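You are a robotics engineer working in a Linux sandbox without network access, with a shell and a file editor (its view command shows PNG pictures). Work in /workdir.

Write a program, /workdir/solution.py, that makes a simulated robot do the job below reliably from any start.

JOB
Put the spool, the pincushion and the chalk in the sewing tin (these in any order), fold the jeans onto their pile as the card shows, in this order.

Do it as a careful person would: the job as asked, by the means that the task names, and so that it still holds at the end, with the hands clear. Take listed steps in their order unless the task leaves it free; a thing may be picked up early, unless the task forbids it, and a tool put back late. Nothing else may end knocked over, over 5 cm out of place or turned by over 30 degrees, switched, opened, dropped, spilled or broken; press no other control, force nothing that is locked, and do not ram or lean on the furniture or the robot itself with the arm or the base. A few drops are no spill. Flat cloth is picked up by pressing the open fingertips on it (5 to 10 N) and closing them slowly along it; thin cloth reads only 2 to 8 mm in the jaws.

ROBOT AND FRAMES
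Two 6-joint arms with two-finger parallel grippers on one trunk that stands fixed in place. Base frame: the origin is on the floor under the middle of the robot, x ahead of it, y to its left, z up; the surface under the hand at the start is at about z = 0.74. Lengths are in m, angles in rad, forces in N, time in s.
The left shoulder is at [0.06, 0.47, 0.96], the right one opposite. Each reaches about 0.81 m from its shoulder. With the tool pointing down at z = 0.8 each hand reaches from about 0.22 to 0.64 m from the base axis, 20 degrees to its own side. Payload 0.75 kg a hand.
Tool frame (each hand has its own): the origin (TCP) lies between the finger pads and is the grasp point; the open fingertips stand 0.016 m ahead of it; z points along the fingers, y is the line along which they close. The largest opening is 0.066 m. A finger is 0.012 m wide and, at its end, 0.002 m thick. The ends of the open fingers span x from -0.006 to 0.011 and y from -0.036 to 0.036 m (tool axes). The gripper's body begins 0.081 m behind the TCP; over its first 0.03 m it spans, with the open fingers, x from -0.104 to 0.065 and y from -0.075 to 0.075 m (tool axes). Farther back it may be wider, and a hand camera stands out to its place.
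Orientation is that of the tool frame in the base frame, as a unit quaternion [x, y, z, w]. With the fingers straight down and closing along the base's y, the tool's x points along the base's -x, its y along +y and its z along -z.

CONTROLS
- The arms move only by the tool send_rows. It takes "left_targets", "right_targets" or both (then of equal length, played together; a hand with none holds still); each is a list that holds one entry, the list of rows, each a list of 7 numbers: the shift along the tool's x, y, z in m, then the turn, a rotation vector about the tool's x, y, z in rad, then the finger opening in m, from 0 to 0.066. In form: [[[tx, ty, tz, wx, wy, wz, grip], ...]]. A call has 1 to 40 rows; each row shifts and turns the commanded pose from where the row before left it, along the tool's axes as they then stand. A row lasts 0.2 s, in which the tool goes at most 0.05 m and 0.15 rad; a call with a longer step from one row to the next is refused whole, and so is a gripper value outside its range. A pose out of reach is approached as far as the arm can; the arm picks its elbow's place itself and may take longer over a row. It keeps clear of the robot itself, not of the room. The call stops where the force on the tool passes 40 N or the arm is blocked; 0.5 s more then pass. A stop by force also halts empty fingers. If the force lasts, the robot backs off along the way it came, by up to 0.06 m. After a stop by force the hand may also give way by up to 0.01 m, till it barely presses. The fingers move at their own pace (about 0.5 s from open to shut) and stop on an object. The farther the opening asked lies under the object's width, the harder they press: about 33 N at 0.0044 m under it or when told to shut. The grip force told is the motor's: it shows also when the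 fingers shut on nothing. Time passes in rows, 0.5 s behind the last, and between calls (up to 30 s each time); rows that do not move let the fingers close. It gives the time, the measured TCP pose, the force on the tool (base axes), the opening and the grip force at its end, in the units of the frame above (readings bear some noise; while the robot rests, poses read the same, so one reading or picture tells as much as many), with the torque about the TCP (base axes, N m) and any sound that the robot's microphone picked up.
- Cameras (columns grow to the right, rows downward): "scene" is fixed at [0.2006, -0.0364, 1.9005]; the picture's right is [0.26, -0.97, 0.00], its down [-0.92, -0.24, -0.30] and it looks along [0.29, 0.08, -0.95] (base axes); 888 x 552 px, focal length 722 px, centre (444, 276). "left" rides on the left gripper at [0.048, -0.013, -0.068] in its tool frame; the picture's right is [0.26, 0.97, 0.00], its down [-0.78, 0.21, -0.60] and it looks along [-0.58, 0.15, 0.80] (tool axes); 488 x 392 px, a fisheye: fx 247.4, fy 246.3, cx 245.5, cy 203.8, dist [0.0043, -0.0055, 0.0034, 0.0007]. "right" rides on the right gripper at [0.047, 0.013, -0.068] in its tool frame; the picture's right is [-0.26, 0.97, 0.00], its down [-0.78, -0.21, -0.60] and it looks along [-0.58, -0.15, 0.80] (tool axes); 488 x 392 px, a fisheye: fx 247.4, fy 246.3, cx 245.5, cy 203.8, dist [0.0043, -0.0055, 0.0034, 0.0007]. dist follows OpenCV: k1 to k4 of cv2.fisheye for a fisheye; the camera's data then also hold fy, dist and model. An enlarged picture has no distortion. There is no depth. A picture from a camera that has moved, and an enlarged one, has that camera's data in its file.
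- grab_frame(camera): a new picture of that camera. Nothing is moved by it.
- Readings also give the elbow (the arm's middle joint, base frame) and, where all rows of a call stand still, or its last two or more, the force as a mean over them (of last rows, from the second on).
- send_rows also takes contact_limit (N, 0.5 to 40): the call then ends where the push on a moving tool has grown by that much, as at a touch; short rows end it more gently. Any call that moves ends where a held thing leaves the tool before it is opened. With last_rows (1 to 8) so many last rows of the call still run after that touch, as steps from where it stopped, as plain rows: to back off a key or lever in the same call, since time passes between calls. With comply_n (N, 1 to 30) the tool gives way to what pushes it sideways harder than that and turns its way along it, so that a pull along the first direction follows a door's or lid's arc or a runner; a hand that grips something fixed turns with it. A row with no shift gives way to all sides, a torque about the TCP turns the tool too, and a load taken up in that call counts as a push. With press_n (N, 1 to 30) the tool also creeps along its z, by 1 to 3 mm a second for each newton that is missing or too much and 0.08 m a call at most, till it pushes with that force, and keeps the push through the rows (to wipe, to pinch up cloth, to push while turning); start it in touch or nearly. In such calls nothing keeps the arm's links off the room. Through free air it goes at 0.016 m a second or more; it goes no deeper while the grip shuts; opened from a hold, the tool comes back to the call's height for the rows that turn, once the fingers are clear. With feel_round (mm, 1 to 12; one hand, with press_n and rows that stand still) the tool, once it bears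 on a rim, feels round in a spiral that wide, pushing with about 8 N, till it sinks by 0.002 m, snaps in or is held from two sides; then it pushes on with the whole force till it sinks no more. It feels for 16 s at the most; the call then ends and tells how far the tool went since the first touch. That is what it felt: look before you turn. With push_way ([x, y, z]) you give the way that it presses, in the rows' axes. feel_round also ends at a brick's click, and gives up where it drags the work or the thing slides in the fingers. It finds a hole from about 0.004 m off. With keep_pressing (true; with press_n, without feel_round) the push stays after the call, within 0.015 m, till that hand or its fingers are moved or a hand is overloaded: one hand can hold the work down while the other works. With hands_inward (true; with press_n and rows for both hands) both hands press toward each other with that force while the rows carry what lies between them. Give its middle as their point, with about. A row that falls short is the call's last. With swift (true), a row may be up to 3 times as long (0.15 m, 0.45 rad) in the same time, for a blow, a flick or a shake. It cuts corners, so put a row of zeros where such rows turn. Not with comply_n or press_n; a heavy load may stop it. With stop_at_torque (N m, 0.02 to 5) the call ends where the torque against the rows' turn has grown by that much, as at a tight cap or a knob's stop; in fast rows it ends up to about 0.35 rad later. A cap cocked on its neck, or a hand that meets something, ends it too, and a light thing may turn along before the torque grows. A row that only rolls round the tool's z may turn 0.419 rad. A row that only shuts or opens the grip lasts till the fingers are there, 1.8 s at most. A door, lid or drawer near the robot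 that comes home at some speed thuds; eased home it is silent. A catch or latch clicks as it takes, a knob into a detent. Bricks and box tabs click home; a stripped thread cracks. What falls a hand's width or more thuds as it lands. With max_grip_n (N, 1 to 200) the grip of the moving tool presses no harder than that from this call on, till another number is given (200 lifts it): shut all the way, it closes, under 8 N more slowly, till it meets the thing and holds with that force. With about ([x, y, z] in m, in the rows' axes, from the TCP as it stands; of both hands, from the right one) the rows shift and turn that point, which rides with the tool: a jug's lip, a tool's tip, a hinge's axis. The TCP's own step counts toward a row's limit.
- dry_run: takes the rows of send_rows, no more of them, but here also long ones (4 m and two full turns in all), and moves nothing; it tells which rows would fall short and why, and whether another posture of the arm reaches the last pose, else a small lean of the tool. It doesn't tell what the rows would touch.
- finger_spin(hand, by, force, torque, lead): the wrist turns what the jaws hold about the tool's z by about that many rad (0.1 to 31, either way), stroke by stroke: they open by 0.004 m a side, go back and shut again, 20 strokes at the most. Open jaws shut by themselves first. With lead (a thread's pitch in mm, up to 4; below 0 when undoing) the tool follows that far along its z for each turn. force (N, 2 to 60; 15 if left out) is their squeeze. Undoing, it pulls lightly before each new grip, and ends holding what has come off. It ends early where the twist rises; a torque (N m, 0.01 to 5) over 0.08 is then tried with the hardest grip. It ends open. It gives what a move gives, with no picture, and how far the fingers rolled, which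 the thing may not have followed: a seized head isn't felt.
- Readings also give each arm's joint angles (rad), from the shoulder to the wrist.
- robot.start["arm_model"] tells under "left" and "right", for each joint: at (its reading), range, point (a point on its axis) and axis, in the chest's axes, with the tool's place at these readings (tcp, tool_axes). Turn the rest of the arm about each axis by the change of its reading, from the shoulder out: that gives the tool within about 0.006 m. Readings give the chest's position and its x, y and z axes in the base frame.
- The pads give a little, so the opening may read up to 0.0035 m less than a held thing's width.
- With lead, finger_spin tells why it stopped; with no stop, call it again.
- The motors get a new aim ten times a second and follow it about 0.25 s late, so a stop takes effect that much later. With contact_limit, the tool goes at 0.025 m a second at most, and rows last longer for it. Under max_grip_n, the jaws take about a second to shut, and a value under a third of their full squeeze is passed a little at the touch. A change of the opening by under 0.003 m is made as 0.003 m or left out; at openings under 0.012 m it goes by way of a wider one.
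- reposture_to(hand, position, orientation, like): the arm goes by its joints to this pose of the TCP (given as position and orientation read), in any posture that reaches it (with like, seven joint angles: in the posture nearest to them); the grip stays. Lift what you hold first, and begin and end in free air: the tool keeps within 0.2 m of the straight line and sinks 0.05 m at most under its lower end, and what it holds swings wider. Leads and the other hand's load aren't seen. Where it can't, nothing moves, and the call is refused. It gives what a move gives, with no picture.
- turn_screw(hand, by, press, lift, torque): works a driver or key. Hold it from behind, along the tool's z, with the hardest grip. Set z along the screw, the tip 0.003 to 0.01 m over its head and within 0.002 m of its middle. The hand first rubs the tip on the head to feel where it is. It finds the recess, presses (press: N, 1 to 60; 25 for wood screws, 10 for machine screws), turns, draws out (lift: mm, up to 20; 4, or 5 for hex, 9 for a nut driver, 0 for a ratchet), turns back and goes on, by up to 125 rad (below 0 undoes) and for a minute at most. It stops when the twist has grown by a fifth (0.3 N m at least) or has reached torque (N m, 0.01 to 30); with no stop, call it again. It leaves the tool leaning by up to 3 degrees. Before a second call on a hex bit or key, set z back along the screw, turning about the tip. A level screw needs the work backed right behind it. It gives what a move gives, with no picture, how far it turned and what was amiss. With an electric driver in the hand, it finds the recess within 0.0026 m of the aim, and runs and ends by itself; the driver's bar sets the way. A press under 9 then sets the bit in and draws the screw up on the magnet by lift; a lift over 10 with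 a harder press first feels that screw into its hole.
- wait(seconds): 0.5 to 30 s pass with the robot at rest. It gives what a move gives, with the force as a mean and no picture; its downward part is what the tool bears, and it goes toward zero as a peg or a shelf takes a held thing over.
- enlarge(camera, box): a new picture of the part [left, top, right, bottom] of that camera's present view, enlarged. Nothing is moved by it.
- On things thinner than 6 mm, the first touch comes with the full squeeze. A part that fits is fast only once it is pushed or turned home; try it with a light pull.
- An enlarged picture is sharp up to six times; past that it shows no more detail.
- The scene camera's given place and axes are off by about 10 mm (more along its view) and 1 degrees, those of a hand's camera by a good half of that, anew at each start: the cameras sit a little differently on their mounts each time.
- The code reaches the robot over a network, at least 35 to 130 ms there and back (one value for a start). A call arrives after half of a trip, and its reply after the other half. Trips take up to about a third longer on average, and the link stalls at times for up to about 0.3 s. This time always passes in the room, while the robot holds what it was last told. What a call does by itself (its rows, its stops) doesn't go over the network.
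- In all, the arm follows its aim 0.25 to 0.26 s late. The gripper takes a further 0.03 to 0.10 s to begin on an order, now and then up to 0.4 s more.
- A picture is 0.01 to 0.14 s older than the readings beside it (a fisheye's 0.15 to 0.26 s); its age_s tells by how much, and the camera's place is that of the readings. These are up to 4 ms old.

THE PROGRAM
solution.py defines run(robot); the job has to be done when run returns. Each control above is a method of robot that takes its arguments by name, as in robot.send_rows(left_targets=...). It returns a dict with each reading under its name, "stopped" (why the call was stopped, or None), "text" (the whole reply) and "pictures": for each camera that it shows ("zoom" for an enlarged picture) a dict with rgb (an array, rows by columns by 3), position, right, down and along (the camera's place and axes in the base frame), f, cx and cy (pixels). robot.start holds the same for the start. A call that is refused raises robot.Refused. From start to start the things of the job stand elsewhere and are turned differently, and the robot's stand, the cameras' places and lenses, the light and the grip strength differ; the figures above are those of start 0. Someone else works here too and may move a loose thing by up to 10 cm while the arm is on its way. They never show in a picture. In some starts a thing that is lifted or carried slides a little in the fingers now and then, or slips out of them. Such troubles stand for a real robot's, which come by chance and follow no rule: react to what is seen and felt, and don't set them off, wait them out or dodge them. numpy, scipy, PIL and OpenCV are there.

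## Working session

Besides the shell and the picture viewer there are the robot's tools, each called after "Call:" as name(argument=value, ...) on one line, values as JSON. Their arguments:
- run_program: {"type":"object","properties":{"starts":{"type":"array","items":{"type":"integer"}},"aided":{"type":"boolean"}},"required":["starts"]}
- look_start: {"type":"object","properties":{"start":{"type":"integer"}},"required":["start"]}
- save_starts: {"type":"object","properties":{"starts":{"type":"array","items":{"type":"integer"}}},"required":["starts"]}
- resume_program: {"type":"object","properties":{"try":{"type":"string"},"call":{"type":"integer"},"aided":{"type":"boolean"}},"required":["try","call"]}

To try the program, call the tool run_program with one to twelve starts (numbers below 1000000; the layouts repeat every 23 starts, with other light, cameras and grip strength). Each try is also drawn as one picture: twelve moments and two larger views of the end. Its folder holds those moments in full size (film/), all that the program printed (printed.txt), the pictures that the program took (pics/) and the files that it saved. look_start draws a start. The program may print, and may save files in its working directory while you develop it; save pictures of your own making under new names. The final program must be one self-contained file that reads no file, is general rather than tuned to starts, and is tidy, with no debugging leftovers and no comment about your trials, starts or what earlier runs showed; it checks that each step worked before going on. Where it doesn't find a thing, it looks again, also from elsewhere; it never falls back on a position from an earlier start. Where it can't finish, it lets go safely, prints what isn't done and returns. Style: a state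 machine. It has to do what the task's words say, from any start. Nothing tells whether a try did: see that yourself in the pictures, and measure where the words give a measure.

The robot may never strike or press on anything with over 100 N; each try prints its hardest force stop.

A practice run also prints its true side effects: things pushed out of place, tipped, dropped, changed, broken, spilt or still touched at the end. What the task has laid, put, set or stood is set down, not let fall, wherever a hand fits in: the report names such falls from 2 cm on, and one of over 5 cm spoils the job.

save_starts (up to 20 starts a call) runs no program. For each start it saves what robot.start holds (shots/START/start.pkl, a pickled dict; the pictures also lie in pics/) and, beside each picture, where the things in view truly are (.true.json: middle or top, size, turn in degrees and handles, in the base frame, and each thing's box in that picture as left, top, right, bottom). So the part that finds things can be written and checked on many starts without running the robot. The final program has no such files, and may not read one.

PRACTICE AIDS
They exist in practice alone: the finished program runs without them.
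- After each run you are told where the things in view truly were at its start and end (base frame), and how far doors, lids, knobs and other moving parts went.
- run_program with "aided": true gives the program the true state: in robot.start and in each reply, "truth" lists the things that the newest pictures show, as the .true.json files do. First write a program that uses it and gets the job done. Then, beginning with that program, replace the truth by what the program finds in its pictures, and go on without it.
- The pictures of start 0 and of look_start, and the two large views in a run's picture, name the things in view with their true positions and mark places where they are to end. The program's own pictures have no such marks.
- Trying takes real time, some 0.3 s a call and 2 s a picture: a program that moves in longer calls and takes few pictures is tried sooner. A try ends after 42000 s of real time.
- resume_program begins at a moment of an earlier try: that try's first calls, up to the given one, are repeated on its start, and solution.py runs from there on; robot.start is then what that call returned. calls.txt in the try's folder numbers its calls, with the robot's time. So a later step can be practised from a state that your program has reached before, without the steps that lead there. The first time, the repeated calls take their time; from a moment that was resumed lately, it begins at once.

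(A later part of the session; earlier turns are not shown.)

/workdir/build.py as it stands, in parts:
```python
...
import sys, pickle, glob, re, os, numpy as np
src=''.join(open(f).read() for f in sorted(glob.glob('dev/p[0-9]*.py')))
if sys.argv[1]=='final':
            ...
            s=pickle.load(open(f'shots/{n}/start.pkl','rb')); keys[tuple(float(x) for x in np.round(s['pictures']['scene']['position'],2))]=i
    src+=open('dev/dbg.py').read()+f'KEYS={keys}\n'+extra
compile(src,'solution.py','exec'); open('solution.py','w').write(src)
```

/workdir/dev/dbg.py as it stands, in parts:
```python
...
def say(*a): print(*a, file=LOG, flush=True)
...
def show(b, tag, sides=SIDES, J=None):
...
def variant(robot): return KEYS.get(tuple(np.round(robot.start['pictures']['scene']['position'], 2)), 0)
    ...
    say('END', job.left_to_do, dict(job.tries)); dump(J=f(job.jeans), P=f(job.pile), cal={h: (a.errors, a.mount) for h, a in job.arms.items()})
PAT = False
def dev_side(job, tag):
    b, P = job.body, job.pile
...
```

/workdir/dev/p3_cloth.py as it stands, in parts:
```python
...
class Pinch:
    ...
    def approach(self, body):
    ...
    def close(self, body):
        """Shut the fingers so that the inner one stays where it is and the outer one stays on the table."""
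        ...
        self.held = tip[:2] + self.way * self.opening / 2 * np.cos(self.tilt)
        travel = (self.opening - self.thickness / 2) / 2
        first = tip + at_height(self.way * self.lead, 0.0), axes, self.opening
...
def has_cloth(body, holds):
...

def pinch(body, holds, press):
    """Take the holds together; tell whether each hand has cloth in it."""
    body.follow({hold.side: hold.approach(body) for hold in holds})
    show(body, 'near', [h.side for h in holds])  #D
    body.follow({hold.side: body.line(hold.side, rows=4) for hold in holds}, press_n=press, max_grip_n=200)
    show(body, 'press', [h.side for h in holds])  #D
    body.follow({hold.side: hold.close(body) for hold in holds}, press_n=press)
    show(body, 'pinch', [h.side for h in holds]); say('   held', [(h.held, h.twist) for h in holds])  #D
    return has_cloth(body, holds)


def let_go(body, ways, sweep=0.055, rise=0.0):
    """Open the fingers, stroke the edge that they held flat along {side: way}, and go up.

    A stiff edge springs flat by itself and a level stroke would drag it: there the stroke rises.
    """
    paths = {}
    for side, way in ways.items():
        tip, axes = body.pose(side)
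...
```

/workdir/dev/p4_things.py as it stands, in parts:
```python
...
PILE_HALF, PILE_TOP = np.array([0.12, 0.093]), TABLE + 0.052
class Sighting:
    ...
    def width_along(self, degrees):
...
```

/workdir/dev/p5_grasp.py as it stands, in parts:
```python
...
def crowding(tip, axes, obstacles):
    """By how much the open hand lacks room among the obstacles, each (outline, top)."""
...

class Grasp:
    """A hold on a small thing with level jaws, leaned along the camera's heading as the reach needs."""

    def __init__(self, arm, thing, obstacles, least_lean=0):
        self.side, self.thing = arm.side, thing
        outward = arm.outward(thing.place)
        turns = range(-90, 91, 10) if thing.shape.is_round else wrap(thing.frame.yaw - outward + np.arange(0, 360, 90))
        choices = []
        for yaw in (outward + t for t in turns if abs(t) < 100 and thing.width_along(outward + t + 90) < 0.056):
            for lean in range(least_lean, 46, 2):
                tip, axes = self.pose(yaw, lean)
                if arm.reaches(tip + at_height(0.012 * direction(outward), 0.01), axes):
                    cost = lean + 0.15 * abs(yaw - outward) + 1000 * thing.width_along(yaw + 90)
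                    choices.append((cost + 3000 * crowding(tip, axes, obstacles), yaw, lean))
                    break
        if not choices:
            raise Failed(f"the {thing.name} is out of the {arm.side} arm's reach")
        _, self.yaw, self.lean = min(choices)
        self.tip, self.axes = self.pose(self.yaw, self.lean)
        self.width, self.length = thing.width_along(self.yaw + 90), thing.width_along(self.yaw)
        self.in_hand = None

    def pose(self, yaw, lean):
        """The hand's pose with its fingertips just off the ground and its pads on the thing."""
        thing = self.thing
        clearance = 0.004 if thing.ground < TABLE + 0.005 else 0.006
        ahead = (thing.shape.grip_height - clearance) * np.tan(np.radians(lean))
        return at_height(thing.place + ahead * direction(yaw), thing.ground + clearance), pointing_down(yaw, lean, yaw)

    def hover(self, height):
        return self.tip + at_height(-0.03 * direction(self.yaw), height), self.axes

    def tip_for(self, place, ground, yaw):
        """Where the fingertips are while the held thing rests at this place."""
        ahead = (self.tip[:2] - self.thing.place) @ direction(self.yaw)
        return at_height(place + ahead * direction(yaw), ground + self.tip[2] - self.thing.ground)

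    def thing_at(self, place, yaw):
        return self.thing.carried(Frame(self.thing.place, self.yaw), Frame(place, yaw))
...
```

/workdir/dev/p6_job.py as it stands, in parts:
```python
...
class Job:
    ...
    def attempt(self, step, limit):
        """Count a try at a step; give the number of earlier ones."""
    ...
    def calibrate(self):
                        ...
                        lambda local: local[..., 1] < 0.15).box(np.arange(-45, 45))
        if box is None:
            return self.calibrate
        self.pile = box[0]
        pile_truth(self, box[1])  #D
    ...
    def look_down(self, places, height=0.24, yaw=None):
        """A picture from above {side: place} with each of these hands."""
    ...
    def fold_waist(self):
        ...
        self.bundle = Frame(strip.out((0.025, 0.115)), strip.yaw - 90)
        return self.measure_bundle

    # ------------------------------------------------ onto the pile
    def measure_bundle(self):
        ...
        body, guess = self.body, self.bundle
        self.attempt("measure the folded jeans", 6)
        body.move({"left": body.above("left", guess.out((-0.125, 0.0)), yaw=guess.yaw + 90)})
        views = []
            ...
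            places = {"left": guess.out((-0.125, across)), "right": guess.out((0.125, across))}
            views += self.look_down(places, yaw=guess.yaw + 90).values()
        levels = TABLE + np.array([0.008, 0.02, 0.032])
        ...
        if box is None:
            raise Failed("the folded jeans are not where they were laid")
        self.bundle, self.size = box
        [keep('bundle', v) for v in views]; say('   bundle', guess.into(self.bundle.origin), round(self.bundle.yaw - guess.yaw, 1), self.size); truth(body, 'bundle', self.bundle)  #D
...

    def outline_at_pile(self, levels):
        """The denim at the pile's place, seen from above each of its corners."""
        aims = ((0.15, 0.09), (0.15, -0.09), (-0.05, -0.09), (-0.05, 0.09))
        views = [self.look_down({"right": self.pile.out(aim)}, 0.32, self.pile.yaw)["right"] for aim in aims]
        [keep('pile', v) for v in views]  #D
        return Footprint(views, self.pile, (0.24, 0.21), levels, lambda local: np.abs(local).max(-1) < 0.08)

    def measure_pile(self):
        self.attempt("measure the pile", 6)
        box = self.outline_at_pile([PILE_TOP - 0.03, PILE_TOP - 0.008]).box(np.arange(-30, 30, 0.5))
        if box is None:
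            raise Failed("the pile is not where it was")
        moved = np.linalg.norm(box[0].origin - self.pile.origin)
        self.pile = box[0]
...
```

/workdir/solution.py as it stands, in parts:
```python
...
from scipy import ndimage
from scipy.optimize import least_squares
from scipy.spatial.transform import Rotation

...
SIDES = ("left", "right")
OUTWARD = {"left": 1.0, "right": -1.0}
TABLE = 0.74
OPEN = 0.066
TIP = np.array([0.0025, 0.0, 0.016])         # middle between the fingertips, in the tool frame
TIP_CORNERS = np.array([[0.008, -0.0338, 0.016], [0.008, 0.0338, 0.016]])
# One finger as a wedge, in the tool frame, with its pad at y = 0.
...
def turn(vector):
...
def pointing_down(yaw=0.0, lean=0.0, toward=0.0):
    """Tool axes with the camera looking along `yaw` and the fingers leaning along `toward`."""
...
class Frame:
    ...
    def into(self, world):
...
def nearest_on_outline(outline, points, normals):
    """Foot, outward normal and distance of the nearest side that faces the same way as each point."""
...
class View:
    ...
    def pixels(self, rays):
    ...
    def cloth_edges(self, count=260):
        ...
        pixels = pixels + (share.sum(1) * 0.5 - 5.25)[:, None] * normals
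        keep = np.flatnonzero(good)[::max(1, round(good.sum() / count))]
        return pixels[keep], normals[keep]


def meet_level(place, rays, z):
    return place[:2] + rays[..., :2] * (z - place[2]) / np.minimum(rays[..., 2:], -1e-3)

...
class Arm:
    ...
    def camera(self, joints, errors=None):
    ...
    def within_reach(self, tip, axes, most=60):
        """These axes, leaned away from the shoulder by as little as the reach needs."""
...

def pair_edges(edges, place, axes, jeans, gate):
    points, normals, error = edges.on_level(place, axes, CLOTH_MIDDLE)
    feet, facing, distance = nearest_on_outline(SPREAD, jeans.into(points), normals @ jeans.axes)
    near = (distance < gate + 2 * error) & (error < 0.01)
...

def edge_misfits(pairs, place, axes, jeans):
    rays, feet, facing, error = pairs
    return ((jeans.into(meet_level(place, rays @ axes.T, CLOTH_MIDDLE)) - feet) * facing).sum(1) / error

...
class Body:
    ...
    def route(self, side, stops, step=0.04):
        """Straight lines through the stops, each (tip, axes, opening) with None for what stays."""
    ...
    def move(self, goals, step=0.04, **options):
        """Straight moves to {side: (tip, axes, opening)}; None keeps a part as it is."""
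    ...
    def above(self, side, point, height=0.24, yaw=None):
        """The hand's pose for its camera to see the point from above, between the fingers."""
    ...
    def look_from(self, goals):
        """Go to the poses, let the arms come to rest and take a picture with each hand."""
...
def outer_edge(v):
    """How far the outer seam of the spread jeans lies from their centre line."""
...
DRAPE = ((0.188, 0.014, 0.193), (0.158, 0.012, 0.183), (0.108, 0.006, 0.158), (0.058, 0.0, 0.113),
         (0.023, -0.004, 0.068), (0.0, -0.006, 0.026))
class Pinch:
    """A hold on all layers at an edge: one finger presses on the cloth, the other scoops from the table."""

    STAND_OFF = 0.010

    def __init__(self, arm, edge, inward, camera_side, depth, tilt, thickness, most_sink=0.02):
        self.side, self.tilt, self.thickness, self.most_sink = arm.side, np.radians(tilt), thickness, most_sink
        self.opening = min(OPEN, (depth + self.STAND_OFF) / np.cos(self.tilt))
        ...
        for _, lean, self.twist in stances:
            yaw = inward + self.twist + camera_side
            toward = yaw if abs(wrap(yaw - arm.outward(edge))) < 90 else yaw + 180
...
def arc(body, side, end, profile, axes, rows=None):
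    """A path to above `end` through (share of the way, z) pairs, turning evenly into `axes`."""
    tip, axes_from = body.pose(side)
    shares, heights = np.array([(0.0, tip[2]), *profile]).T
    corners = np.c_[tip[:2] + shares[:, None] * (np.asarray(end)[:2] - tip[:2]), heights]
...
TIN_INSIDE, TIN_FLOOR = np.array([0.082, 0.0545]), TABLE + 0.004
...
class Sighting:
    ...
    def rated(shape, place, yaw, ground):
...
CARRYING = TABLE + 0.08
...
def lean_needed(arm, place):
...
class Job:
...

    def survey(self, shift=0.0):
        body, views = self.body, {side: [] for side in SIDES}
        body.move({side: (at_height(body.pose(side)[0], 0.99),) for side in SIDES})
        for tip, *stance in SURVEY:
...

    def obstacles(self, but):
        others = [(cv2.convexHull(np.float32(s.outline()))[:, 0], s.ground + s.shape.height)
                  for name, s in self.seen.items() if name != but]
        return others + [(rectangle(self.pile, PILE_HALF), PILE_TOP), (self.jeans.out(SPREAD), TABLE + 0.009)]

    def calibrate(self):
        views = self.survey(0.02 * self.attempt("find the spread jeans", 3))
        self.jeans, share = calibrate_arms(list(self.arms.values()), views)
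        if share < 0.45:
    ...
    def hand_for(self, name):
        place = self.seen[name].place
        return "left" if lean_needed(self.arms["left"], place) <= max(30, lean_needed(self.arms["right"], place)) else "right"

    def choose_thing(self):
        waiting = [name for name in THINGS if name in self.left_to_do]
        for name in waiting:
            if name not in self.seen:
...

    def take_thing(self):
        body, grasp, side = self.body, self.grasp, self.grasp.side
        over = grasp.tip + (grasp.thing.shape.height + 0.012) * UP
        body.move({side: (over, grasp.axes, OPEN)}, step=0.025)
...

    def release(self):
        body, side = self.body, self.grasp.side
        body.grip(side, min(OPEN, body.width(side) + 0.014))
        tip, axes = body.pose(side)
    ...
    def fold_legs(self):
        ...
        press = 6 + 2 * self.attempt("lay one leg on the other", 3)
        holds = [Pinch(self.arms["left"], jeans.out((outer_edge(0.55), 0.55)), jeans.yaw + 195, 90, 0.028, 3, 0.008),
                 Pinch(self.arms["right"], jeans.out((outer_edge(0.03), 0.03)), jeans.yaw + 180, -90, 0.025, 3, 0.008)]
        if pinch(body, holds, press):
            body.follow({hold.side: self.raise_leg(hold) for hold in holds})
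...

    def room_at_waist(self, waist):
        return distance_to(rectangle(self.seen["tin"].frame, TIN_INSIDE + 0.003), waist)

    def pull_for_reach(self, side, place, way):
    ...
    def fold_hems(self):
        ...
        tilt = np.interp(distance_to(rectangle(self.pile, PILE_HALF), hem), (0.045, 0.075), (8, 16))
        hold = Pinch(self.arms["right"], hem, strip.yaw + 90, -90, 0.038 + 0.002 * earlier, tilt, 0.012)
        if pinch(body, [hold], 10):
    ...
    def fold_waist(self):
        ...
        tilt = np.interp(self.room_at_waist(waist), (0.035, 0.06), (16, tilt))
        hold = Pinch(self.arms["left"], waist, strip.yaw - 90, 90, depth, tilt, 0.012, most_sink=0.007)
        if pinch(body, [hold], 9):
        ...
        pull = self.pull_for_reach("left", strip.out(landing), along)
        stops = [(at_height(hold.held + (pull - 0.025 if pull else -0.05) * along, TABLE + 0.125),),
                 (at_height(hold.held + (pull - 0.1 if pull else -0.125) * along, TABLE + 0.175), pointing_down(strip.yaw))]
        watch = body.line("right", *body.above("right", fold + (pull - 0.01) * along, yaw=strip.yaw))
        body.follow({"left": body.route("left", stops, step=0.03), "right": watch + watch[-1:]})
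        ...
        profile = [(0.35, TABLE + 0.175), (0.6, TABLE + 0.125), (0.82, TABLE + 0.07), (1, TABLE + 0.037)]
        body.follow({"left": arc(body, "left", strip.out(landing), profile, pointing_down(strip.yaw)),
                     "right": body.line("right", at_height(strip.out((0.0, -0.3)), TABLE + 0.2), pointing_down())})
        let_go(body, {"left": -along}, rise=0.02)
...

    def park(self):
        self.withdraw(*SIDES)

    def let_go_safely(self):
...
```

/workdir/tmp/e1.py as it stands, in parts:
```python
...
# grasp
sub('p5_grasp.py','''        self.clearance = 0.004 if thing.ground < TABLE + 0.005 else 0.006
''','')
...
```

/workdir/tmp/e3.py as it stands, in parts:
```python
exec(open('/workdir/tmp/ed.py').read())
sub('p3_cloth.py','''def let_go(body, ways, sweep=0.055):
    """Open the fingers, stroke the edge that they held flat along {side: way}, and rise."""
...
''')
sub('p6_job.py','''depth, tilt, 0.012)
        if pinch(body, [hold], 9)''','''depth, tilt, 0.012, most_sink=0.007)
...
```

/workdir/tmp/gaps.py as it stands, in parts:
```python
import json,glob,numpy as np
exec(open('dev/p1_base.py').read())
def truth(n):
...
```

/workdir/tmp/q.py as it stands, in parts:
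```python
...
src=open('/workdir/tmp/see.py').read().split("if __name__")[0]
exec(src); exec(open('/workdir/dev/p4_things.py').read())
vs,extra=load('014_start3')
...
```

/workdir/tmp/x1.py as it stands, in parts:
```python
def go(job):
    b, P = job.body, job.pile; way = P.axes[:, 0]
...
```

```bash
cd /workdir && cat tmp/ed.py && cp -r dev tmp/dev_019 && cat > tmp/edit20.py <<'E'
import sys; sys.path.insert(0,'tmp')
def sub(f,a,b):
    s=open(f).read(); assert s.count(a)==1,(f,s.count(a),a); open(f,'w').write(s.replace(a,b))
P1,P2,P3,P4,P5,P6=['dev/'+n for n in ('p1_base.py','p2_motion.py','p3_cloth.py','p4_things.py','p5_grasp.py','p6_job.py')]
# --- grasp: skew and graded spare
s=open(P5).read()
a=s.index('class Grasp:'); b=s.index('    def pose(self, yaw, lean):')
s=s[:a]+'''class Grasp:
    """A hold on a small thing with level jaws, leaned along the camera's heading as the reach needs.

    The jaws stand square to a thing's sides, unless they can only get at it askew.
    """

    def __init__(self, arm, thing, obstacles, least_lean=0):
        self.arm, self.side, self.thing = arm, arm.side, thing
        outward = arm.outward(thing.place)
        if thing.shape.is_round:
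            stances = [(twist, 0) for twist in range(-90, 91, 10)]
        else:
            stances = [(wrap(thing.frame.yaw + square + skew - outward), skew)
                       for square in range(0, 360, 90) for skew in range(-30, 31, 15)]
        choices = []
        for twist, skew in stances:
            yaw = outward + twist
            span = thing.width_along(yaw + 90)
            lean = next((lean for lean in range(least_lean, 46, 2) if self.feasible(yaw, lean)), None)
            if lean is not None and abs(twist) < 100 and span < 0.056:
                cost = lean + 0.15 * abs(twist) + 2 * abs(skew) + 1000 * span
                choices.append((cost + 3000 * crowding(*self.pose(yaw, lean), obstacles), yaw, lean, skew))
        if not choices:
            raise Failed(f"the {thing.name} is out of the {arm.side} arm's reach")
        _, self.yaw, self.lean, skew = min(choices)
        if FORCE_SKEW and not thing.shape.is_round: _, self.yaw, self.lean, skew = min(c for c in choices if abs(c[3]) == FORCE_SKEW)  #D
        self.tip, self.axes = self.pose(self.yaw, self.lean)
        self.width = thing.width_along(self.yaw - skew + 90) / np.cos(np.radians(skew))
        self.length = thing.width_along(self.yaw)
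        self.in_hand = None

    def feasible(self, yaw, lean):
        """Whether the arm reaches this pose with some way to spare; at the greatest lean, with none."""
        tip, axes = self.pose(yaw, lean)
        spare = np.interp(lean, (36, 44), (0.012, 0.0))
        return self.arm.reaches(tip + spare * at_height(direction(self.arm.outward(tip)), 0.8), axes)

'''+s[b:]
open(P5,'w').write(s)
sub('dev/dbg.py','PAT = False\n','PAT = False; FORCE_SKEW = 0\n')
# --- pinch: go on after a stop
s=open(P3).read()
a=s.index('def pinch(body, holds, press):'); b=s.index('def let_go(')
s=s[:a]+'''def pinch(body, holds, press):
    """Take the holds together, going on from where they are after a stop; tell whether each has cloth."""
    body.follow({hold.side: hold.approach(body) for hold in holds})
    show(body, 'near', [h.side for h in holds])  #D
    for _ in range(3):
        resting = {hold.side: body.line(hold.side, grip=hold.opening, rows=4) for hold in holds}
        body.follow(resting, press_n=press, max_grip_n=200)
        show(body, 'press', [h.side for h in holds])  #D
        stopped = body.follow({hold.side: hold.close(body) for hold in holds}, press_n=press)
        show(body, 'pinch', [h.side for h in holds]); say('   held', [(h.held, h.twist) for h in holds])  #D
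        if not stopped:
            break
        for hold in holds:
            hold.opening = body.width(hold.side) if body.width(hold.side) > hold.thickness else 0.0
    return has_cloth(body, holds)


'''+s[b:]
open(P3,'w').write(s)
sub(P3,"travel = (self.opening - self.thickness / 2) / 2","travel = max(0.0, self.opening - self.thickness / 2) / 2")
# --- look again for bundle and pile
sub(P6,'''        self.attempt("measure the folded jeans", 6)
''','''        height = 0.24 + 0.015 * self.attempt("measure the folded jeans", 6)
''')
sub(P6,"views += self.look_down(places, yaw=guess.yaw + 90).values()","views += self.look_down(places, height, guess.yaw + 90).values()")
sub(P6,'''            raise Failed("the folded jeans are not where they were laid")
''','''            return self.measure_bundle
''')
sub(P6,'''    def outline_at_pile(self, levels):
        """The denim at the pile's place, seen from above each of its corners."""
        aims = ((0.15, 0.09), (0.15, -0.09), (-0.05, -0.09), (-0.05, 0.09))
        views = [self.look_down({"right": self.pile.out(aim)}, 0.32, self.pile.yaw)["right"] for aim in aims]
''','''    def outline_at_pile(self, levels):
        """The denim at the pile's place, seen from above each of its corners, each time from other heights."""
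        height = 0.32 + (0.0, 0.0, 0.03, -0.03)[self.attempt("measure the pile", 8) % 4]
        aims = ((0.15, 0.09), (0.15, -0.09), (-0.05, -0.09), (-0.05, 0.09))
        views = [self.look_down({"right": self.pile.out(aim)}, height, self.pile.yaw)["right"] for aim in aims]
''')
sub(P6,'''    def measure_pile(self):
        self.attempt("measure the pile", 6)
        box = self.outline_at_pile([PILE_TOP - 0.03, PILE_TOP - 0.008]).box(np.arange(-30, 30, 0.5))
        if box is None:
            raise Failed("the pile is not where it was")
''','''    def measure_pile(self):
        """See where the pile's edges lie now."""
        box = self.outline_at_pile([PILE_TOP - 0.03, PILE_TOP - 0.008]).box(np.arange(-30, 30, 0.5))
        if box is None:
            return self.measure_pile
''')
sub(P6,'''        if box is None:
            raise Failed("the pile is not where it was")
''','''        if box is None:
            return self.check_pile
''')
sub(P6,"each time from other heights.","from other heights if it is asked for again.")
E
python3 tmp/edit20.py && sed -i 's/def go(job)/def go(job)/' tmp/x1.py && python3 tmp/r2.py | tail -3; sed -n 322,342p dev/p1_base.py
```

```text
def sub(f,a,b,n=1):
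    f='/workdir/dev/'+f; s=open(f).read(); assert a in s,(f,a); open(f,'w').write(s.replace(a,b) if n==0 else s.replace(a,b,n))
def between(f,a,b,new):
    f='/workdir/dev/'+f; s=open(f).read(); i=s.index(a); j=s.index(b,i+1) if b else len(s); open(f,'w').write(s[:i]+new+s[j:])
spool (np.float64(0.7080000000000001), 44, 0.0)
chalk (np.float64(0.7100000000000001), 44, 15.0)
pincushion (np.float64(0.7180000000000001), 44, 0.0)
        raise Failed(f"a place is out of the {self.side} arm's reach")

    def find_fingers(self, views):
        """Mask the open fingers, the dark parts common to all views; give their tips' corners."""
        light = np.median([view.light for view in views], 0)
        probe = views[0]
        seen = lambda point: probe.pixels((np.asarray(point) - self.mount[0]) @ self.mount[1])
        corners, levels = [], []
        for corner in TIP_CORNERS:
            aim, root = seen(corner), seen([0.005, corner[1] * 1.25, -0.012]).astype(int)
            way = unit(aim - seen([0.004, corner[1] * 1.15, 0.004]))
            left, top = aim.astype(int) - 50
            window = light[top:top + 100, left:left + 100]
            dark = np.percentile(light[root[1] - 12:root[1] + 13, root[0] - 12:root[0] + 13], 60)
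            levels.append((min(dark, np.percentile(window, 8) * 1.5 + 10) + np.percentile(window, 70)) / 2)
            labels = ndimage.label(window < levels[-1])[0]
            sizes = np.bincount(labels.ravel())[1:]
            if not len(sizes):
                raise Failed(f"the {self.side} camera does not show its fingers")
            points = np.argwhere(labels == sizes.argmax() + 1)[:, ::-1]
            reach = points @ way
```

```bash
cd /workdir && python3 build.py final && awk 'length>118{print FNR": "$0}' solution.py
```

```text
344:         self.fingers = ndimage.binary_dilation(ndimage.binary_opening(light < min(levels), iterations=2), iterations=3)
353:     fit = np.array([np.clip(1 - nearest_on_outline(outline, grid, np.tile(direction(45 * k), (len(grid), 1)))[2] / 0.03, 0, 1)
474:         parts = np.concatenate([edge_misfits(p, e.view.place, e.view.axes, frame(values)) for e, p in zip(edges, pairs)])
540:             parts = int(max(max(np.linalg.norm(s) / 0.0498, np.linalg.norm(t) / 0.1495) for s, t in steps.values())) + 1
586:                 view.clear = ~ndimage.binary_dilation(ndimage.binary_opening(view.light < 15, iterations=3), iterations=4)
734:         stances = sorted((lean + 0.7 * abs(twist), lean, twist) for lean in range(0, 36, 2) for twist in range(-32, 33, 8))
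803:     body.move({hold.side: (at_height(hold.held, TABLE + 0.008 + hold.thickness), hold.axes) for hold in holds}, step=0.025)
818:         path.append((point, body.arms[side].within_reach(point, axes_from @ turn(share * twist)), body.arms[side].grip))
925:     return np.hypot(*[np.median(hue[window][inner]) - np.median(hue[window][outer]) for hue in (view.redness, view.yellowness)])
954:             best = best_of([best] + [rated(best.shape, best.frame.out(size * step[:2]), best.frame.yaw + size * step[2],
1001:     (0.002, 0.036, 0.016), (0.002, 0.044, -0.005), (0.002, 0.052, -0.025), (0.06, 0.02, -0.06), (0.065, 0.075, -0.081))])
1067:         return at_height(thing.place + ahead * direction(yaw), thing.ground + clearance), pointing_down(yaw, lean, yaw)
1175:         found = [(s.fit - 0.5 * np.linalg.norm(at_height(s.place, TABLE) - view.place), s) for s, view in zip(found, views) if s]
1195:         return name in self.seen and "tin" in self.seen and (np.abs(self.seen["tin"].frame.into(self.seen[name].place)) < TIN_INSIDE).all()
1223:         return "left" if lean_needed(self.arms["left"], place) <= max(30, lean_needed(self.arms["right"], place)) else "right"
1237:         return min(places, key=lambda place: max(lean_needed(self.arms["left"], place) + 6, lean_needed(self.arms["right"], place)))
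1270:         blocked = body.move({side: (grasp.tip, grasp.axes)}, step=0.015) or body.pose(side)[0][2] > grasp.tip[2] + 0.008
1284:         stops = [(at_height(start, lift),), (staging(self.arms[side], start, lift),), (at_height(place, max(z, lift)), axes)]
1310:         body.follow({side: body.route(side, [(tip - 0.03 * axes[:, 2],), (at_height(tip - 0.03 * axes[:, 2], CARRYING),)], step=0.02)})
1397:         return self.body.look_from({side: self.body.above(side, place, height, yaw) for side, place in places.items()})
1404:             views += self.look_down({"left": self.jeans.out((u, 0.55)), "right": self.jeans.out((u, 0.1))}, height).values()
1416:                  Pinch(self.arms["right"], jeans.out((outer_edge(0.03), 0.03)), jeans.yaw + 180, -90, 0.025, 3, 0.008)]
1455:         profile = [(0.4, TABLE + 0.008 + (0.55 if at_hip else 0.44) * u), (0.75, TABLE + 0.008 + 0.28 * u), (1, TABLE + 0.02)]
1456:         return arc(self.body, hold.side, end, profile, pointing_down(self.jeans.yaw - 90 * OUTWARD[hold.side] - twist), rows=6)
1473:         (right, right_sure), (left, left_sure) = (self.see_end(views[side], place, self.jeans.yaw + 90 * OUTWARD[side])
1509:             pull = max(0.066 - self.room_at_waist(strip.origin), self.pull_for_reach("right", strip.out(landing), -along))
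1516:         body.move({"right": (at_height(hold.held + (0.068 - back) * along, TABLE + 0.12), pointing_down(strip.yaw))}, step=0.03)
1540:                  (at_height(hold.held + (pull - 0.1 if pull else -0.125) * along, TABLE + 0.175), pointing_down(strip.yaw))]
1576:         """The denim at the pile's place, seen from above each of its corners, from other heights if it is asked for again."""
1596:         hold = Pinch(self.arms["right"], bundle.out((self.size[0] / 2, -0.002)), bundle.yaw + 180, -90, depth, tilt, 0.03)
1618:         draping = [(at_height(pile.out((along - back, across + side)), PILE_TOP + rise), axes) for back, side, rise in DRAPE]
```

```bash
cd /workdir && cat > tmp/edit21.py <<'E'
import glob
FILES=sorted(glob.glob('dev/p[0-9]*.py'))
def sub(a,b):
    hits=[f for f in FILES if a in open(f).read()]
    assert len(hits)==1 and open(hits[0]).read().count(a)==1,(hits,a)
    s=open(hits[0]).read(); open(hits[0],'w').write(s.replace(a,b))
sub('''        self.fingers = ndimage.binary_dilation(ndimage.binary_opening(light < min(levels), iterations=2), iterations=3)
''','''        self.fingers = thick_parts(light < min(levels), 2)
''')
sub('''                view.clear = ~ndimage.binary_dilation(ndimage.binary_opening(view.light < 15, iterations=3), iterations=4)
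''','''                view.clear = ~thick_parts(view.light < 15, 3)
''')
sub('''def meet_level(place, rays, z):
''','''def thick_parts(mask, radius):
    """The mask without what is thinner than this, and with a margin round the rest."""
    return ndimage.binary_dilation(ndimage.binary_opening(mask, iterations=radius), iterations=radius + 1)


def meet_level(place, rays, z):
''')
sub('''    fit = np.array([np.clip(1 - nearest_on_outline(outline, grid, np.tile(direction(45 * k), (len(grid), 1)))[2] / 0.03, 0, 1)
                    for k in range(8)]).reshape(8, *shape)
''','''    distances = [nearest_on_outline(outline, grid, np.tile(direction(45 * k), (len(grid), 1)))[2] for k in range(8)]
    fit = np.clip(1 - np.reshape(distances, (8, *shape)) / 0.03, 0, 1)
''')
sub('''        parts = np.concatenate([edge_misfits(p, e.view.place, e.view.axes, frame(values)) for e, p in zip(edges, pairs)])
''','''        parts = np.concatenate([edge_misfits(p, v.place, v.axes, frame(values)) for v, p in zip(views, pairs)])
''')
sub('''            parts = int(max(max(np.linalg.norm(s) / 0.0498, np.linalg.norm(t) / 0.1495) for s, t in steps.values())) + 1
''','''            parts = int(np.max(np.linalg.norm(list(steps.values()), axis=-1) / LONGEST_ROW)) + 1
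''')
sub('''OPEN = 0.066
''','''OPEN = 0.066
LONGEST_ROW = (0.0498, 0.1495)               # shift and turn
''')
sub('''        stances = sorted((lean + 0.7 * abs(twist), lean, twist) for lean in range(0, 36, 2) for twist in range(-32, 33, 8))
''','''        stances = sorted((lean + 0.7 * abs(twist), lean, twist)
                         for lean in range(0, 36, 2) for twist in range(-32, 33, 8))
''')
sub('''    body.move({hold.side: (at_height(hold.held, TABLE + 0.008 + hold.thickness), hold.axes) for hold in holds}, step=0.025)
''','''    places = {hold.side: (at_height(hold.held, TABLE + 0.008 + hold.thickness), hold.axes) for hold in holds}
    body.move(places, step=0.025)
''')
sub('''        path.append((point, body.arms[side].within_reach(point, axes_from @ turn(share * twist)), body.arms[side].grip))
''','''        path.append((point, arm.within_reach(point, axes_from @ turn(share * twist)), arm.grip))
''')
sub('''    tip, axes_from = body.pose(side)
    shares,''','''    arm, (tip, axes_from) = body.arms[side], body.pose(side)
    shares,''')
sub('''    return np.hypot(*[np.median(hue[window][inner]) - np.median(hue[window][outer]) for hue in (view.redness, view.yellowness)])
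''','''    hues = view.redness[window], view.yellowness[window]
    return np.hypot(*[np.median(hue[inner]) - np.median(hue[outer]) for hue in hues])
''')
sub('''            best = best_of([best] + [rated(best.shape, best.frame.out(size * step[:2]), best.frame.yaw + size * step[2],
                                           best.ground)[0] for step in steps])
''','''            poses = [(best.frame.out(size * step[:2]), best.frame.yaw + size * step[2]) for step in steps]
            best = best_of([best] + [rated(best.shape, *pose, best.ground)[0] for pose in poses])
''')
sub('''    (0.002, 0.036, 0.016), (0.002, 0.044, -0.005), (0.002, 0.052, -0.025), (0.06, 0.02, -0.06), (0.065, 0.075, -0.081))])
''','''    (0.002, 0.036, 0.016), (0.002, 0.044, -0.005), (0.002, 0.052, -0.025),
    (0.06, 0.02, -0.06), (0.065, 0.075, -0.081))])
''')
sub('''        return at_height(thing.place + ahead * direction(yaw), thing.ground + clearance), pointing_down(yaw, lean, yaw)
''','''        tip = at_height(thing.place + ahead * direction(yaw), thing.ground + clearance)
        return tip, pointing_down(yaw, lean, yaw)
''')
sub('''        found = [(s.fit - 0.5 * np.linalg.norm(at_height(s.place, TABLE) - view.place), s) for s, view in zip(found, views) if s]
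''','''        found = [(s.fit - 0.5 * np.linalg.norm(at_height(s.place, TABLE) - view.place), s)
                 for s, view in zip(found, views) if s]
''')
sub('''        return name in self.seen and "tin" in self.seen and (np.abs(self.seen["tin"].frame.into(self.seen[name].place)) < TIN_INSIDE).all()
''','''        if name not in self.seen or "tin" not in self.seen:
            return False
        return (np.abs(self.seen["tin"].frame.into(self.seen[name].place)) < TIN_INSIDE).all()
''')
sub('''        place = self.seen[name].place
        return "left" if lean_needed(self.arms["left"], place) <= max(30, lean_needed(self.arms["right"], place)) else "right"
''','''        """The hand that takes a thing: the left, which reaches the tin, unless the right does much better."""
        left, right = (lean_needed(self.arms[side], self.seen[name].place) for side in SIDES)
        return "left" if left <= max(30, right) else "right"
''')
sub('''        return min(places, key=lambda place: max(lean_needed(self.arms["left"], place) + 6, lean_needed(self.arms["right"], place)))
''','''        left, right = (self.arms[side] for side in SIDES)
        return min(places, key=lambda place: max(lean_needed(left, place) + 6, lean_needed(right, place)))
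''')
sub('''        blocked = body.move({side: (grasp.tip, grasp.axes)}, step=0.015) or body.pose(side)[0][2] > grasp.tip[2] + 0.008
''','''        stopped = body.move({side: (grasp.tip, grasp.axes)}, step=0.015)
        blocked = stopped or body.pose(side)[0][2] > grasp.tip[2] + 0.008
''')
sub('''        stops = [(at_height(start, lift),), (staging(self.arms[side], start, lift),), (at_height(place, max(z, lift)), axes)]
''','''        stops = [(at_height(start, lift),), (staging(self.arms[side], start, lift),),
                 (at_height(place, max(z, lift)), axes)]
''')
sub('''        body.follow({side: body.route(side, [(tip - 0.03 * axes[:, 2],), (at_height(tip - 0.03 * axes[:, 2], CARRYING),)], step=0.02)})
''','''        back = tip - 0.03 * axes[:, 2]
        body.follow({side: body.route(side, [(back,), (at_height(back, CARRYING),)], step=0.02)})
''')
sub('''        return self.body.look_from({side: self.body.above(side, place, height, yaw) for side, place in places.items()})
''','''        poses = {side: self.body.above(side, place, height, yaw) for side, place in places.items()}
        return self.body.look_from(poses)
''')
sub('''            views += self.look_down({"left": self.jeans.out((u, 0.55)), "right": self.jeans.out((u, 0.1))}, height).values()
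''','''            places = {"left": self.jeans.out((u, 0.55)), "right": self.jeans.out((u, 0.1))}
            views += self.look_down(places, height).values()
''')
sub('''        holds = [Pinch(self.arms["left"], jeans.out((outer_edge(0.55), 0.55)), jeans.yaw + 195, 90, 0.028, 3, 0.008),
                 Pinch(self.arms["right"], jeans.out((outer_edge(0.03), 0.03)), jeans.yaw + 180, -90, 0.025, 3, 0.008)]
''','''        hip, hem = (jeans.out((outer_edge(v), v)) for v in (0.55, 0.03))
        holds = [Pinch(self.arms["left"], hip, jeans.yaw + 195, depth=0.028, tilt=3, thickness=0.008),
                 Pinch(self.arms["right"], hem, jeans.yaw + 180, depth=0.025, tilt=3, thickness=0.008)]
''')
sub('''    def __init__(self, arm, edge, inward, camera_side, depth, tilt, thickness, most_sink=0.02):
''','''    def __init__(self, arm, edge, inward, depth, tilt, thickness, most_sink=0.02):
''')
sub("yaw = inward + self.twist + camera_side","yaw = inward + self.twist + 90 * OUTWARD[arm.side]")
sub('''hem, strip.yaw + 90, -90, 0.038 + 0.002 * earlier, tilt, 0.012)''','''hem, strip.yaw + 90, 0.038 + 0.002 * earlier, tilt, thickness=0.012)''')
sub('''waist, strip.yaw - 90, 90, depth, tilt, 0.012, most_sink=0.007)''','''waist, strip.yaw - 90, depth, tilt, thickness=0.012, most_sink=0.007)''')
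sub('''        hold = Pinch(self.arms["right"], bundle.out((self.size[0] / 2, -0.002)), bundle.yaw + 180, -90, depth, tilt, 0.03)
''','''        edge = bundle.out((self.size[0] / 2, -0.002))
        hold = Pinch(self.arms["right"], edge, bundle.yaw + 180, depth, tilt, thickness=0.03)
''')
sub('''        profile = [(0.4, TABLE + 0.008 + (0.55 if at_hip else 0.44) * u), (0.75, TABLE + 0.008 + 0.28 * u), (1, TABLE + 0.02)]
        return arc(self.body, hold.side, end, profile, pointing_down(self.jeans.yaw - 90 * OUTWARD[hold.side] - twist), rows=6)
''','''        profile = [(0.4, TABLE + 0.008 + (0.55 if at_hip else 0.44) * u), (0.75, TABLE + 0.008 + 0.28 * u),
                   (1, TABLE + 0.02)]
        axes = pointing_down(self.jeans.yaw - 90 * OUTWARD[hold.side] - twist)
        return arc(self.body, hold.side, end, profile, axes, rows=6)
''')
sub('''        (right, right_sure), (left, left_sure) = (self.see_end(views[side], place, self.jeans.yaw + 90 * OUTWARD[side])
                                                  for side, place in zip(("right", "left"), self.ends))
''','''        right, right_sure = self.see_end(views["right"], self.ends[0], self.jeans.yaw - 90)
        left, left_sure = self.see_end(views["left"], self.ends[1], self.jeans.yaw + 90)
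''')
sub('''            pull = max(0.066 - self.room_at_waist(strip.origin), self.pull_for_reach("right", strip.out(landing), -along))
''','''            pull = max(0.066 - self.room_at_waist(strip.origin),
                       self.pull_for_reach("right", strip.out(landing), -along))
''')
sub('''        body.move({"right": (at_height(hold.held + (0.068 - back) * along, TABLE + 0.12), pointing_down(strip.yaw))}, step=0.03)
        profile = [(0.3, TABLE + 0.125), (0.55, TABLE + 0.095), (0.8, TABLE + 0.055), (1, TABLE + 0.028)]
        body.follow({"right": arc(body, "right", strip.out(landing), profile, pointing_down(strip.yaw))})
''','''        upright = pointing_down(strip.yaw)
        body.move({"right": (at_height(hold.held + (0.068 - back) * along, TABLE + 0.12), upright)}, step=0.03)
        profile = [(0.3, TABLE + 0.125), (0.55, TABLE + 0.095), (0.8, TABLE + 0.055), (1, TABLE + 0.028)]
        body.follow({"right": arc(body, "right", strip.out(landing), profile, upright)})
''')
sub('''        stops = [(at_height(hold.held + (pull - 0.025 if pull else -0.05) * along, TABLE + 0.125),),
                 (at_height(hold.held + (pull - 0.1 if pull else -0.125) * along, TABLE + 0.175), pointing_down(strip.yaw))]
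''','''        raised = hold.held + (pull - 0.025 if pull else -0.05) * along
        upright = pointing_down(strip.yaw)
        stops = [(at_height(raised, TABLE + 0.125),), (at_height(raised - 0.075 * along, TABLE + 0.175), upright)]
''')
sub('''strip.out(landing), profile, pointing_down(strip.yaw)),
''','''strip.out(landing), profile, upright),
''')
sub('''seen from above each of its corners, from other heights if it is asked for again."""''','''seen from above each of its corners; later looks are from other heights."""''')
sub('''        draping = [(at_height(pile.out((along - back, across + side)), PILE_TOP + rise), axes) for back, side, rise in DRAPE]
''','''        draping = [(at_height(pile.out((along - back, across + side)), PILE_TOP + rise), axes)
                   for back, side, rise in DRAPE]
''')
# docstrings for the states and helpers that had none
sub('''    def survey(self, shift=0.0):
''','''    def survey(self, shift=0.0):
        """Pictures of the table from all round, by each hand's camera."""
''')
sub('''    def calibrate(self):
''','''    def calibrate(self):
        """Calibrate arms and cameras on the spread jeans, and see where everything else is."""
''')
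sub('''    def choose_thing(self):
''','''    def choose_thing(self):
        """Go on with the thing nearest to the left shoulder."""
''')
sub('''    def take_thing(self):
''','''    def take_thing(self):
        """Go down round the thing and shut the fingers; the opening tells whether it is in them."""
''')
sub('''    def release(self):
''','''    def release(self):
        """Open the fingers a little and draw them off the thing."""
''')
sub('''    def park(self):
''','''    def park(self):
        """The last state: both hands clear."""
''')
sub('''    def room_at_waist(self, waist):
''','''    def room_at_waist(self, waist):
        """The gap between the waistband and the tin, which a finger has to get into."""
''')
sub('''    def obstacles(self, but):
''','''    def obstacles(self, but):
        """The outline and the top of all that the hand must keep off."""
''')
sub('''def pair_edges(edges, place, axes, jeans, gate):
''','''def pair_edges(edges, place, axes, jeans, gate):
    """The edges' rays that come within the gate of the spread jeans' outline, each with the side it meets."""
''')
sub('''def edge_misfits(pairs, place, axes, jeans):
''','''def edge_misfits(pairs, place, axes, jeans):
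    """How far each ray lands off its side of the outline, in units of the error expected."""
''')
sub('''    """A hold on all layers at an edge: one finger presses on the cloth, the other scoops from the table."""
''','''    """A hold on all layers at an edge: one finger presses on the cloth, the other scoops from the table.

    The jaws close along the heading `inward`, with the inner finger `depth` from the edge, raised by `tilt`.
    """
''')
sub('''        keep = np.flatnonzero(good)[::max(1, round(good.sum() / count))]
        return pixels[keep], normals[keep]
''','''        chosen = np.flatnonzero(good)[::max(1, round(good.sum() / count))]
        return pixels[chosen], normals[chosen]
''')
sub("from scipy.optimize import least_squares\n","")
E
python3 tmp/edit21.py && python3 build.py final && awk 'length>118{print FNR": "$0}' solution.py; grep -n least_squares solution.py; cat > tmp/unused.py <<'E'
import ast,re,collections
src=open('/workdir/solution.py').read(); t=ast.parse(src)
words=collections.Counter(re.findall(r'\w+',src))
for n in ast.walk(t):
    if isinstance(n,(ast.FunctionDef,ast.ClassDef)) and words[n.name]<2: print('unused def',n.name)
    if isinstance(n,ast.FunctionDef):
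        loads={x.id for x in ast.walk(n) if isinstance(x,ast.Name) and isinstance(x.ctx,ast.Load)}
        for x in ast.walk(n):
            if isinstance(x,ast.Name) and isinstance(x.ctx,ast.Store) and x.id not in loads and x.id!='_': print('unused local',n.name,x.id)
        for a in n.args.args:
            if a.arg not in loads and a.arg!='self': print('unused arg',n.name,a.arg)
for n in t.body:
    if isinstance(n,ast.Assign):
        for x in ast.walk(n.targets[0]):
            if isinstance(x,ast.Name) and words[x.id]<2: print('unused const',x.id)
st={x.attr for x in ast.walk(t) if isinstance(x,ast.Attribute) and isinstance(x.ctx,ast.Store)}
ld={x.attr for x in ast.walk(t) if isinstance(x,ast.Attribute) and isinstance(x.ctx,ast.Load)}
print('attrs never read',st-ld)
import builtins,symtable
top={s.get_name() for s in symtable.symtable(src,'s','exec').get_symbols() if s.is_assigned() or s.is_imported() or s.is_namespace()}
def walk(tb):
    for s in tb.get_symbols():
        if s.is_global() and s.get_name() not in top and not hasattr(builtins,s.get_name()): print('undefined',tb.get_name(),s.get_name())
    for c in tb.get_children(): walk(c)
walk(symtable.symtable(src,'s','exec'))
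E
python3 tmp/unused.py; cat tmp/mock.py
```

```text
attrs never read set()
"""mock.py starts : kinematic smoke test of the cloth states of solution.py (no cloth, no vision)"""
import sys,pickle,json,glob,os
os.chdir('/workdir'); exec(open('tmp/gaps.py').read().split("if __name__")[0]); TRUTH={int(n):{**truth(int(n)+23),**truth(n)} for n in sys.argv[1].split(',')}
os.makedirs('/tmp/mock',exist_ok=True); os.chdir('/tmp/mock')
G={}; exec(open('/workdir/solution.py').read(),G); globals().update({k:G[k] for k in ('np','Arm','turn','SIDES','Frame','View','heading')})
class Fake:
    class Refused(Exception): pass
    def __init__(s,n):
        s.start=pickle.load(open(f'/workdir/shots/{n}/start.pkl','rb')); s.r=dict(s.start); s.arms={h:Arm(h,s.start) for h in SIDES}
        s.pose={h:a.forward(a.joints(s.start)) for h,a in s.arms.items()}; s.t=0; s.r['text']=''; s.r['stopped']=None; s.thick=0.005
    def send_rows(s,**kw):
        s.r=dict(s.r)
        for h in SIDES:
            if h+'_targets' not in kw: continue
            rows=kw[h+'_targets'][0]; assert len(rows)<=40; p,R=s.pose[h]
            for r in rows:
                assert np.linalg.norm(r[:3])<=0.05 and np.linalg.norm(r[3:6])<=0.15 and 0<=r[6]<=0.066,r
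                p=p+R@r[:3]; R=R@turn(r[3:6]); q=s.arms[h].inverse(p,R)
                if np.linalg.norm(s.arms[h].forward(q)[0]-p)>0.003 or q[4]>2.2 or abs(q[5])>3.1 or abs(q[3])>3.1: print('  bad pose',h,np.round(p,3),np.round(q,2))
            s.pose[h]=p,R; m=-G['OUTWARD'][h]; q=q*[m,1,1,m,1,m]; s.r[h+'_joint angles']=[q[0],q[1],0,*q[2:]]; s.r[h+'_gripper_width']=max(s.thick,rows[-1][6]); s.r[h+'_ft_force']=[0,0,0]
        s.t+=0.5+0.2*len(rows); s.r['clock']=s.t
        return s.r
    def grab_frame(s,camera): return s.r
    def enlarge(s,camera,box=None): return dict(s.r,pictures={'zoom':s.start['pictures']['scene']})
Job=G['Job']
for n,T in TRUTH.items():
    f=Fake(n); c=np.array(T['blue jeans']['own_corners'])[:,:2]; P=T.get('folded jeans',dict(centre=[0.41,-0.48],yaw=-90)); tin=T['sewing tin']
    def cal(job):
        job.jeans=Frame((c[0]+c[1])/2,heading(c[1]-c[0])); job.pile=Frame(P['centre'],P['yaw']+90); job.left_to_do=['jeans']
        job.seen['tin']=G['Sighting']('tin',G['SHAPES']['tin'][0],Frame(tin['centre'],tin['yaw']+90),0.74); job.withdraw(*SIDES); return job.find_jeans
    Job.calibrate=cal; G['find_spread']=lambda v,g:(g,1.0); G['near_seam_shift']=lambda *a:0.0; G['denim_share']=lambda *a:0.0
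    G['Footprint'].end=lambda s:(s.frame.origin,s.frame.yaw,0.12)
    def box(s,*a): f.thick=0.014; return s.frame,np.array([0.235,0.18])
    G['Footprint'].box=box
    G['run'](f); L=open('log.txt').read(); print(n,'time',round(f.t),L[L.index('Traceback'):][:1500] if 'Traceback' in L else 'ok'); G['LOG']=open('log.txt','w')
```

```bash
cd /workdir && python3 build.py dev && python3 tmp/mock.py 0,5,9,13,19,21 && sed -i 's/^PAT = False; FORCE_SKEW = 0/PAT = False; FORCE_SKEW = 0/' dev/dbg.py && python3 build.py dev 2,21,9,10 FORCE_SKEW=30 'STOP_AT="find_jeans"' && cat >> solution.py <<'E'
_run=run
def run(robot):
    global FORCE_SKEW
    FORCE_SKEW=(30,30,15,30)[variant(robot)]
    _run(robot)
E
tail -8 solution.py
```

```text
0 time 108 ok
5 time 108 ok
9 time 107 ok
13 time 107 ok
19 time 108 ok
21 time 109 ok
STOP_AT=None
FORCE_SKEW=30
STOP_AT="find_jeans"
_run=run
def run(robot):
    global FORCE_SKEW
    FORCE_SKEW=(30,30,15,30)[variant(robot)]
    _run(robot)
```

Call:
run_program(starts=[2,21,9,10], aided=true)

```text
start 2: the program ran to its end; ended at 168 s after 135 calls; force stops 0; side effects: none; picture: runs/020_start2/film.png
truly, at the start (base frame, m): spool middle [0.599, 0.504, 0.76], turned -101.0 degrees; sewing tin top [0.38, 0.42, 0.744], turned -90.0 degrees; pincushion middle [0.686, -0.435, 0.757], turned -50.0 degrees; chalk middle [0.707, 0.311, 0.75], turned -4.0 degrees; blue jeans middle [0.42, -0.003, 0.744], its own corners (two of the hem, then the upper outer ends) [[0.232, -0.323, 0.749], [0.608, -0.323, 0.749], [0.547, 0.321, 0.748], [0.296, 0.321, 0.751]], the middle of its top edge [0.42, 0.322, 0.742], 100% lying open; folded jeans middle [0.383, -0.462, 0.779], turned -88.0 degrees; sewing tin middle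 [0.38, 0.42, 0.757], turned -90.0 degrees; folded jeans middle [0.377, -0.453, 0.753], turned -91.0 degrees
truly, at the end (base frame, m): spool middle [0.44, 0.422, 0.764], turned -104.0 degrees; sewing tin top [0.381, 0.423, 0.744], turned -90.0 degrees; pincushion middle [0.323, 0.423, 0.761], turned 44.0 degrees; chalk middle [0.391, 0.421, 0.754], turned 4.0 degrees; blue jeans middle [0.42, -0.003, 0.744], its own corners (two of the hem, then the upper outer ends) [[0.232, -0.323, 0.749], [0.608, -0.323, 0.749], [0.548, 0.322, 0.748], [0.296, 0.321, 0.751]], the middle of its top edge [0.42, 0.322, 0.742], 100% lying open; folded jeans middle [0.383, -0.462, 0.779], turned -88.0 degrees; folded jeans middle [0.377, -0.453, 0.753], turned -91.0 degrees; sewing tin middle [0.381, 0.423, 0.757], turned -90.0 degrees

start 21: the program ran to its end; ended at 59 s after 56 calls; force stops 0; side effects: none; picture: runs/020_start21/film.png
truly, at the start (base frame, m): spool middle [0.577, 0.436, 0.76], turned 135.0 degrees; sewing tin top [0.43, 0.47, 0.744], turned -90.0 degrees; pincushion middle [0.653, -0.475, 0.757], turned -27.0 degrees; chalk middle [0.728, 0.518, 0.75], turned 100.0 degrees; blue jeans middle [0.446, 0.044, 0.744], its own corners (two of the hem, then the upper outer ends) [[0.243, -0.266, 0.749], [0.618, -0.284, 0.749], [0.589, 0.362, 0.748], [0.338, 0.374, 0.751]], the middle of its top edge [0.462, 0.369, 0.742], 100% lying open; sewing tin middle [0.43, 0.47, 0.757], turned -90.0 degrees
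truly, at the end (base frame, m): spool middle [0.492, 0.47, 0.764], turned 139.0 degrees; sewing tin top [0.43, 0.47, 0.744], turned -90.0 degrees; pincushion middle [0.653, -0.475, 0.757], turned -27.0 degrees; chalk middle [0.728, 0.518, 0.75], turned 100.0 degrees; blue jeans middle [0.446, 0.044, 0.744], its own corners (two of the hem, then the upper outer ends) [[0.243, -0.266, 0.749], [0.618, -0.284, 0.749], [0.589, 0.362, 0.748], [0.338, 0.374, 0.751]], the middle of its top edge [0.462, 0.369, 0.742], 100% lying open; sewing tin middle [0.43, 0.47, 0.757], turned -90.0 degrees; folded jeans middle [0.381, -0.401, 0.779], turned -95.0 degrees; folded jeans middle [0.378, -0.395, 0.753], turned -98.0 degrees

start 9: the program ran to its end; ended at 163 s after 122 calls; force stops 0; side effects: none; picture: runs/020_start9/film.png
truly, at the start (base frame, m): spool middle [0.719, 0.279, 0.76], turned 6.0 degrees; sewing tin top [0.454, 0.423, 0.744], turned 174.0 degrees; pincushion middle [0.664, -0.418, 0.757], turned 123.0 degrees; chalk middle [0.587, 0.427, 0.75], turned 76.0 degrees; blue jeans middle [0.402, -0.038, 0.744], its own corners (two of the hem, then the upper outer ends) [[0.201, -0.349, 0.749], [0.576, -0.365, 0.749], [0.543, 0.281, 0.748], [0.292, 0.291, 0.751]], the middle of its top edge [0.415, 0.287, 0.742], 100% lying open; folded jeans middle [0.388, -0.543, 0.779], turned -70.0 degrees; folded jeans middle [0.377, -0.541, 0.753], turned -73.0 degrees; sewing tin middle [0.454, 0.423, 0.757], turned 174.0 degrees
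truly, at the end (base frame, m): spool middle [0.447, 0.423, 0.764], turned -59.0 degrees; sewing tin top [0.444, 0.424, 0.744], turned 175.0 degrees; pincushion middle [0.455, 0.474, 0.761], turned 119.0 degrees; chalk middle [0.442, 0.378, 0.754], turned -92.0 degrees; blue jeans middle [0.402, -0.038, 0.744], its own corners (two of the hem, then the upper outer ends) [[0.201, -0.349, 0.749], [0.576, -0.365, 0.749], [0.543, 0.281, 0.748], [0.292, 0.291, 0.751]], the middle of its top edge [0.415, 0.287, 0.742], 100% lying open; folded jeans middle [0.388, -0.543, 0.779], turned -70.0 degrees; sewing tin middle [0.444, 0.424, 0.757], turned 175.0 degrees; folded jeans middle [0.377, -0.541, 0.753], turned -73.0 degrees

start 10: the program ran to its end; ended at 143 s after 125 calls; force stops 0; side effects: none; picture: runs/020_start10/film.png
truly, at the start (base frame, m): spool middle [0.425, 0.601, 0.76], turned -69.0 degrees; sewing tin top [0.38, 0.47, 0.744], turned -90.0 degrees; pincushion middle [0.619, -0.334, 0.757], turned 68.0 degrees; chalk middle [0.562, 0.452, 0.75], turned -102.0 degrees; blue jeans middle [0.42, 0.047, 0.744], its own corners (two of the hem, then the upper outer ends) [[0.232, -0.273, 0.749], [0.608, -0.273, 0.749], [0.547, 0.371, 0.748], [0.296, 0.371, 0.751]], the middle of its top edge [0.42, 0.372, 0.742], 100% lying open; sewing tin middle [0.38, 0.47, 0.757], turned -90.0 degrees; folded jeans middle [0.39, -0.453, 0.779], turned -90.0 degrees; folded jeans middle [0.387, -0.444, 0.753], turned -93.0 degrees
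truly, at the end (base frame, m): spool middle [0.437, 0.471, 0.764], turned -91.0 degrees; sewing tin top [0.38, 0.472, 0.744], turned -91.0 degrees; pincushion middle [0.331, 0.473, 0.761], turned 158.0 degrees; chalk middle [0.39, 0.473, 0.754], turned -176.0 degrees; blue jeans middle [0.42, 0.047, 0.744], its own corners (two of the hem, then the upper outer ends) [[0.232, -0.273, 0.749], [0.608, -0.273, 0.749], [0.547, 0.371, 0.748], [0.296, 0.371, 0.751]], the middle of its top edge [0.42, 0.372, 0.742], 100% lying open; folded jeans middle [0.39, -0.453, 0.779], turned -90.0 degrees; sewing tin middle [0.38, 0.472, 0.757], turned -91.0 degrees; folded jeans middle [0.387, -0.444, 0.753], turned -93.0 degrees
```

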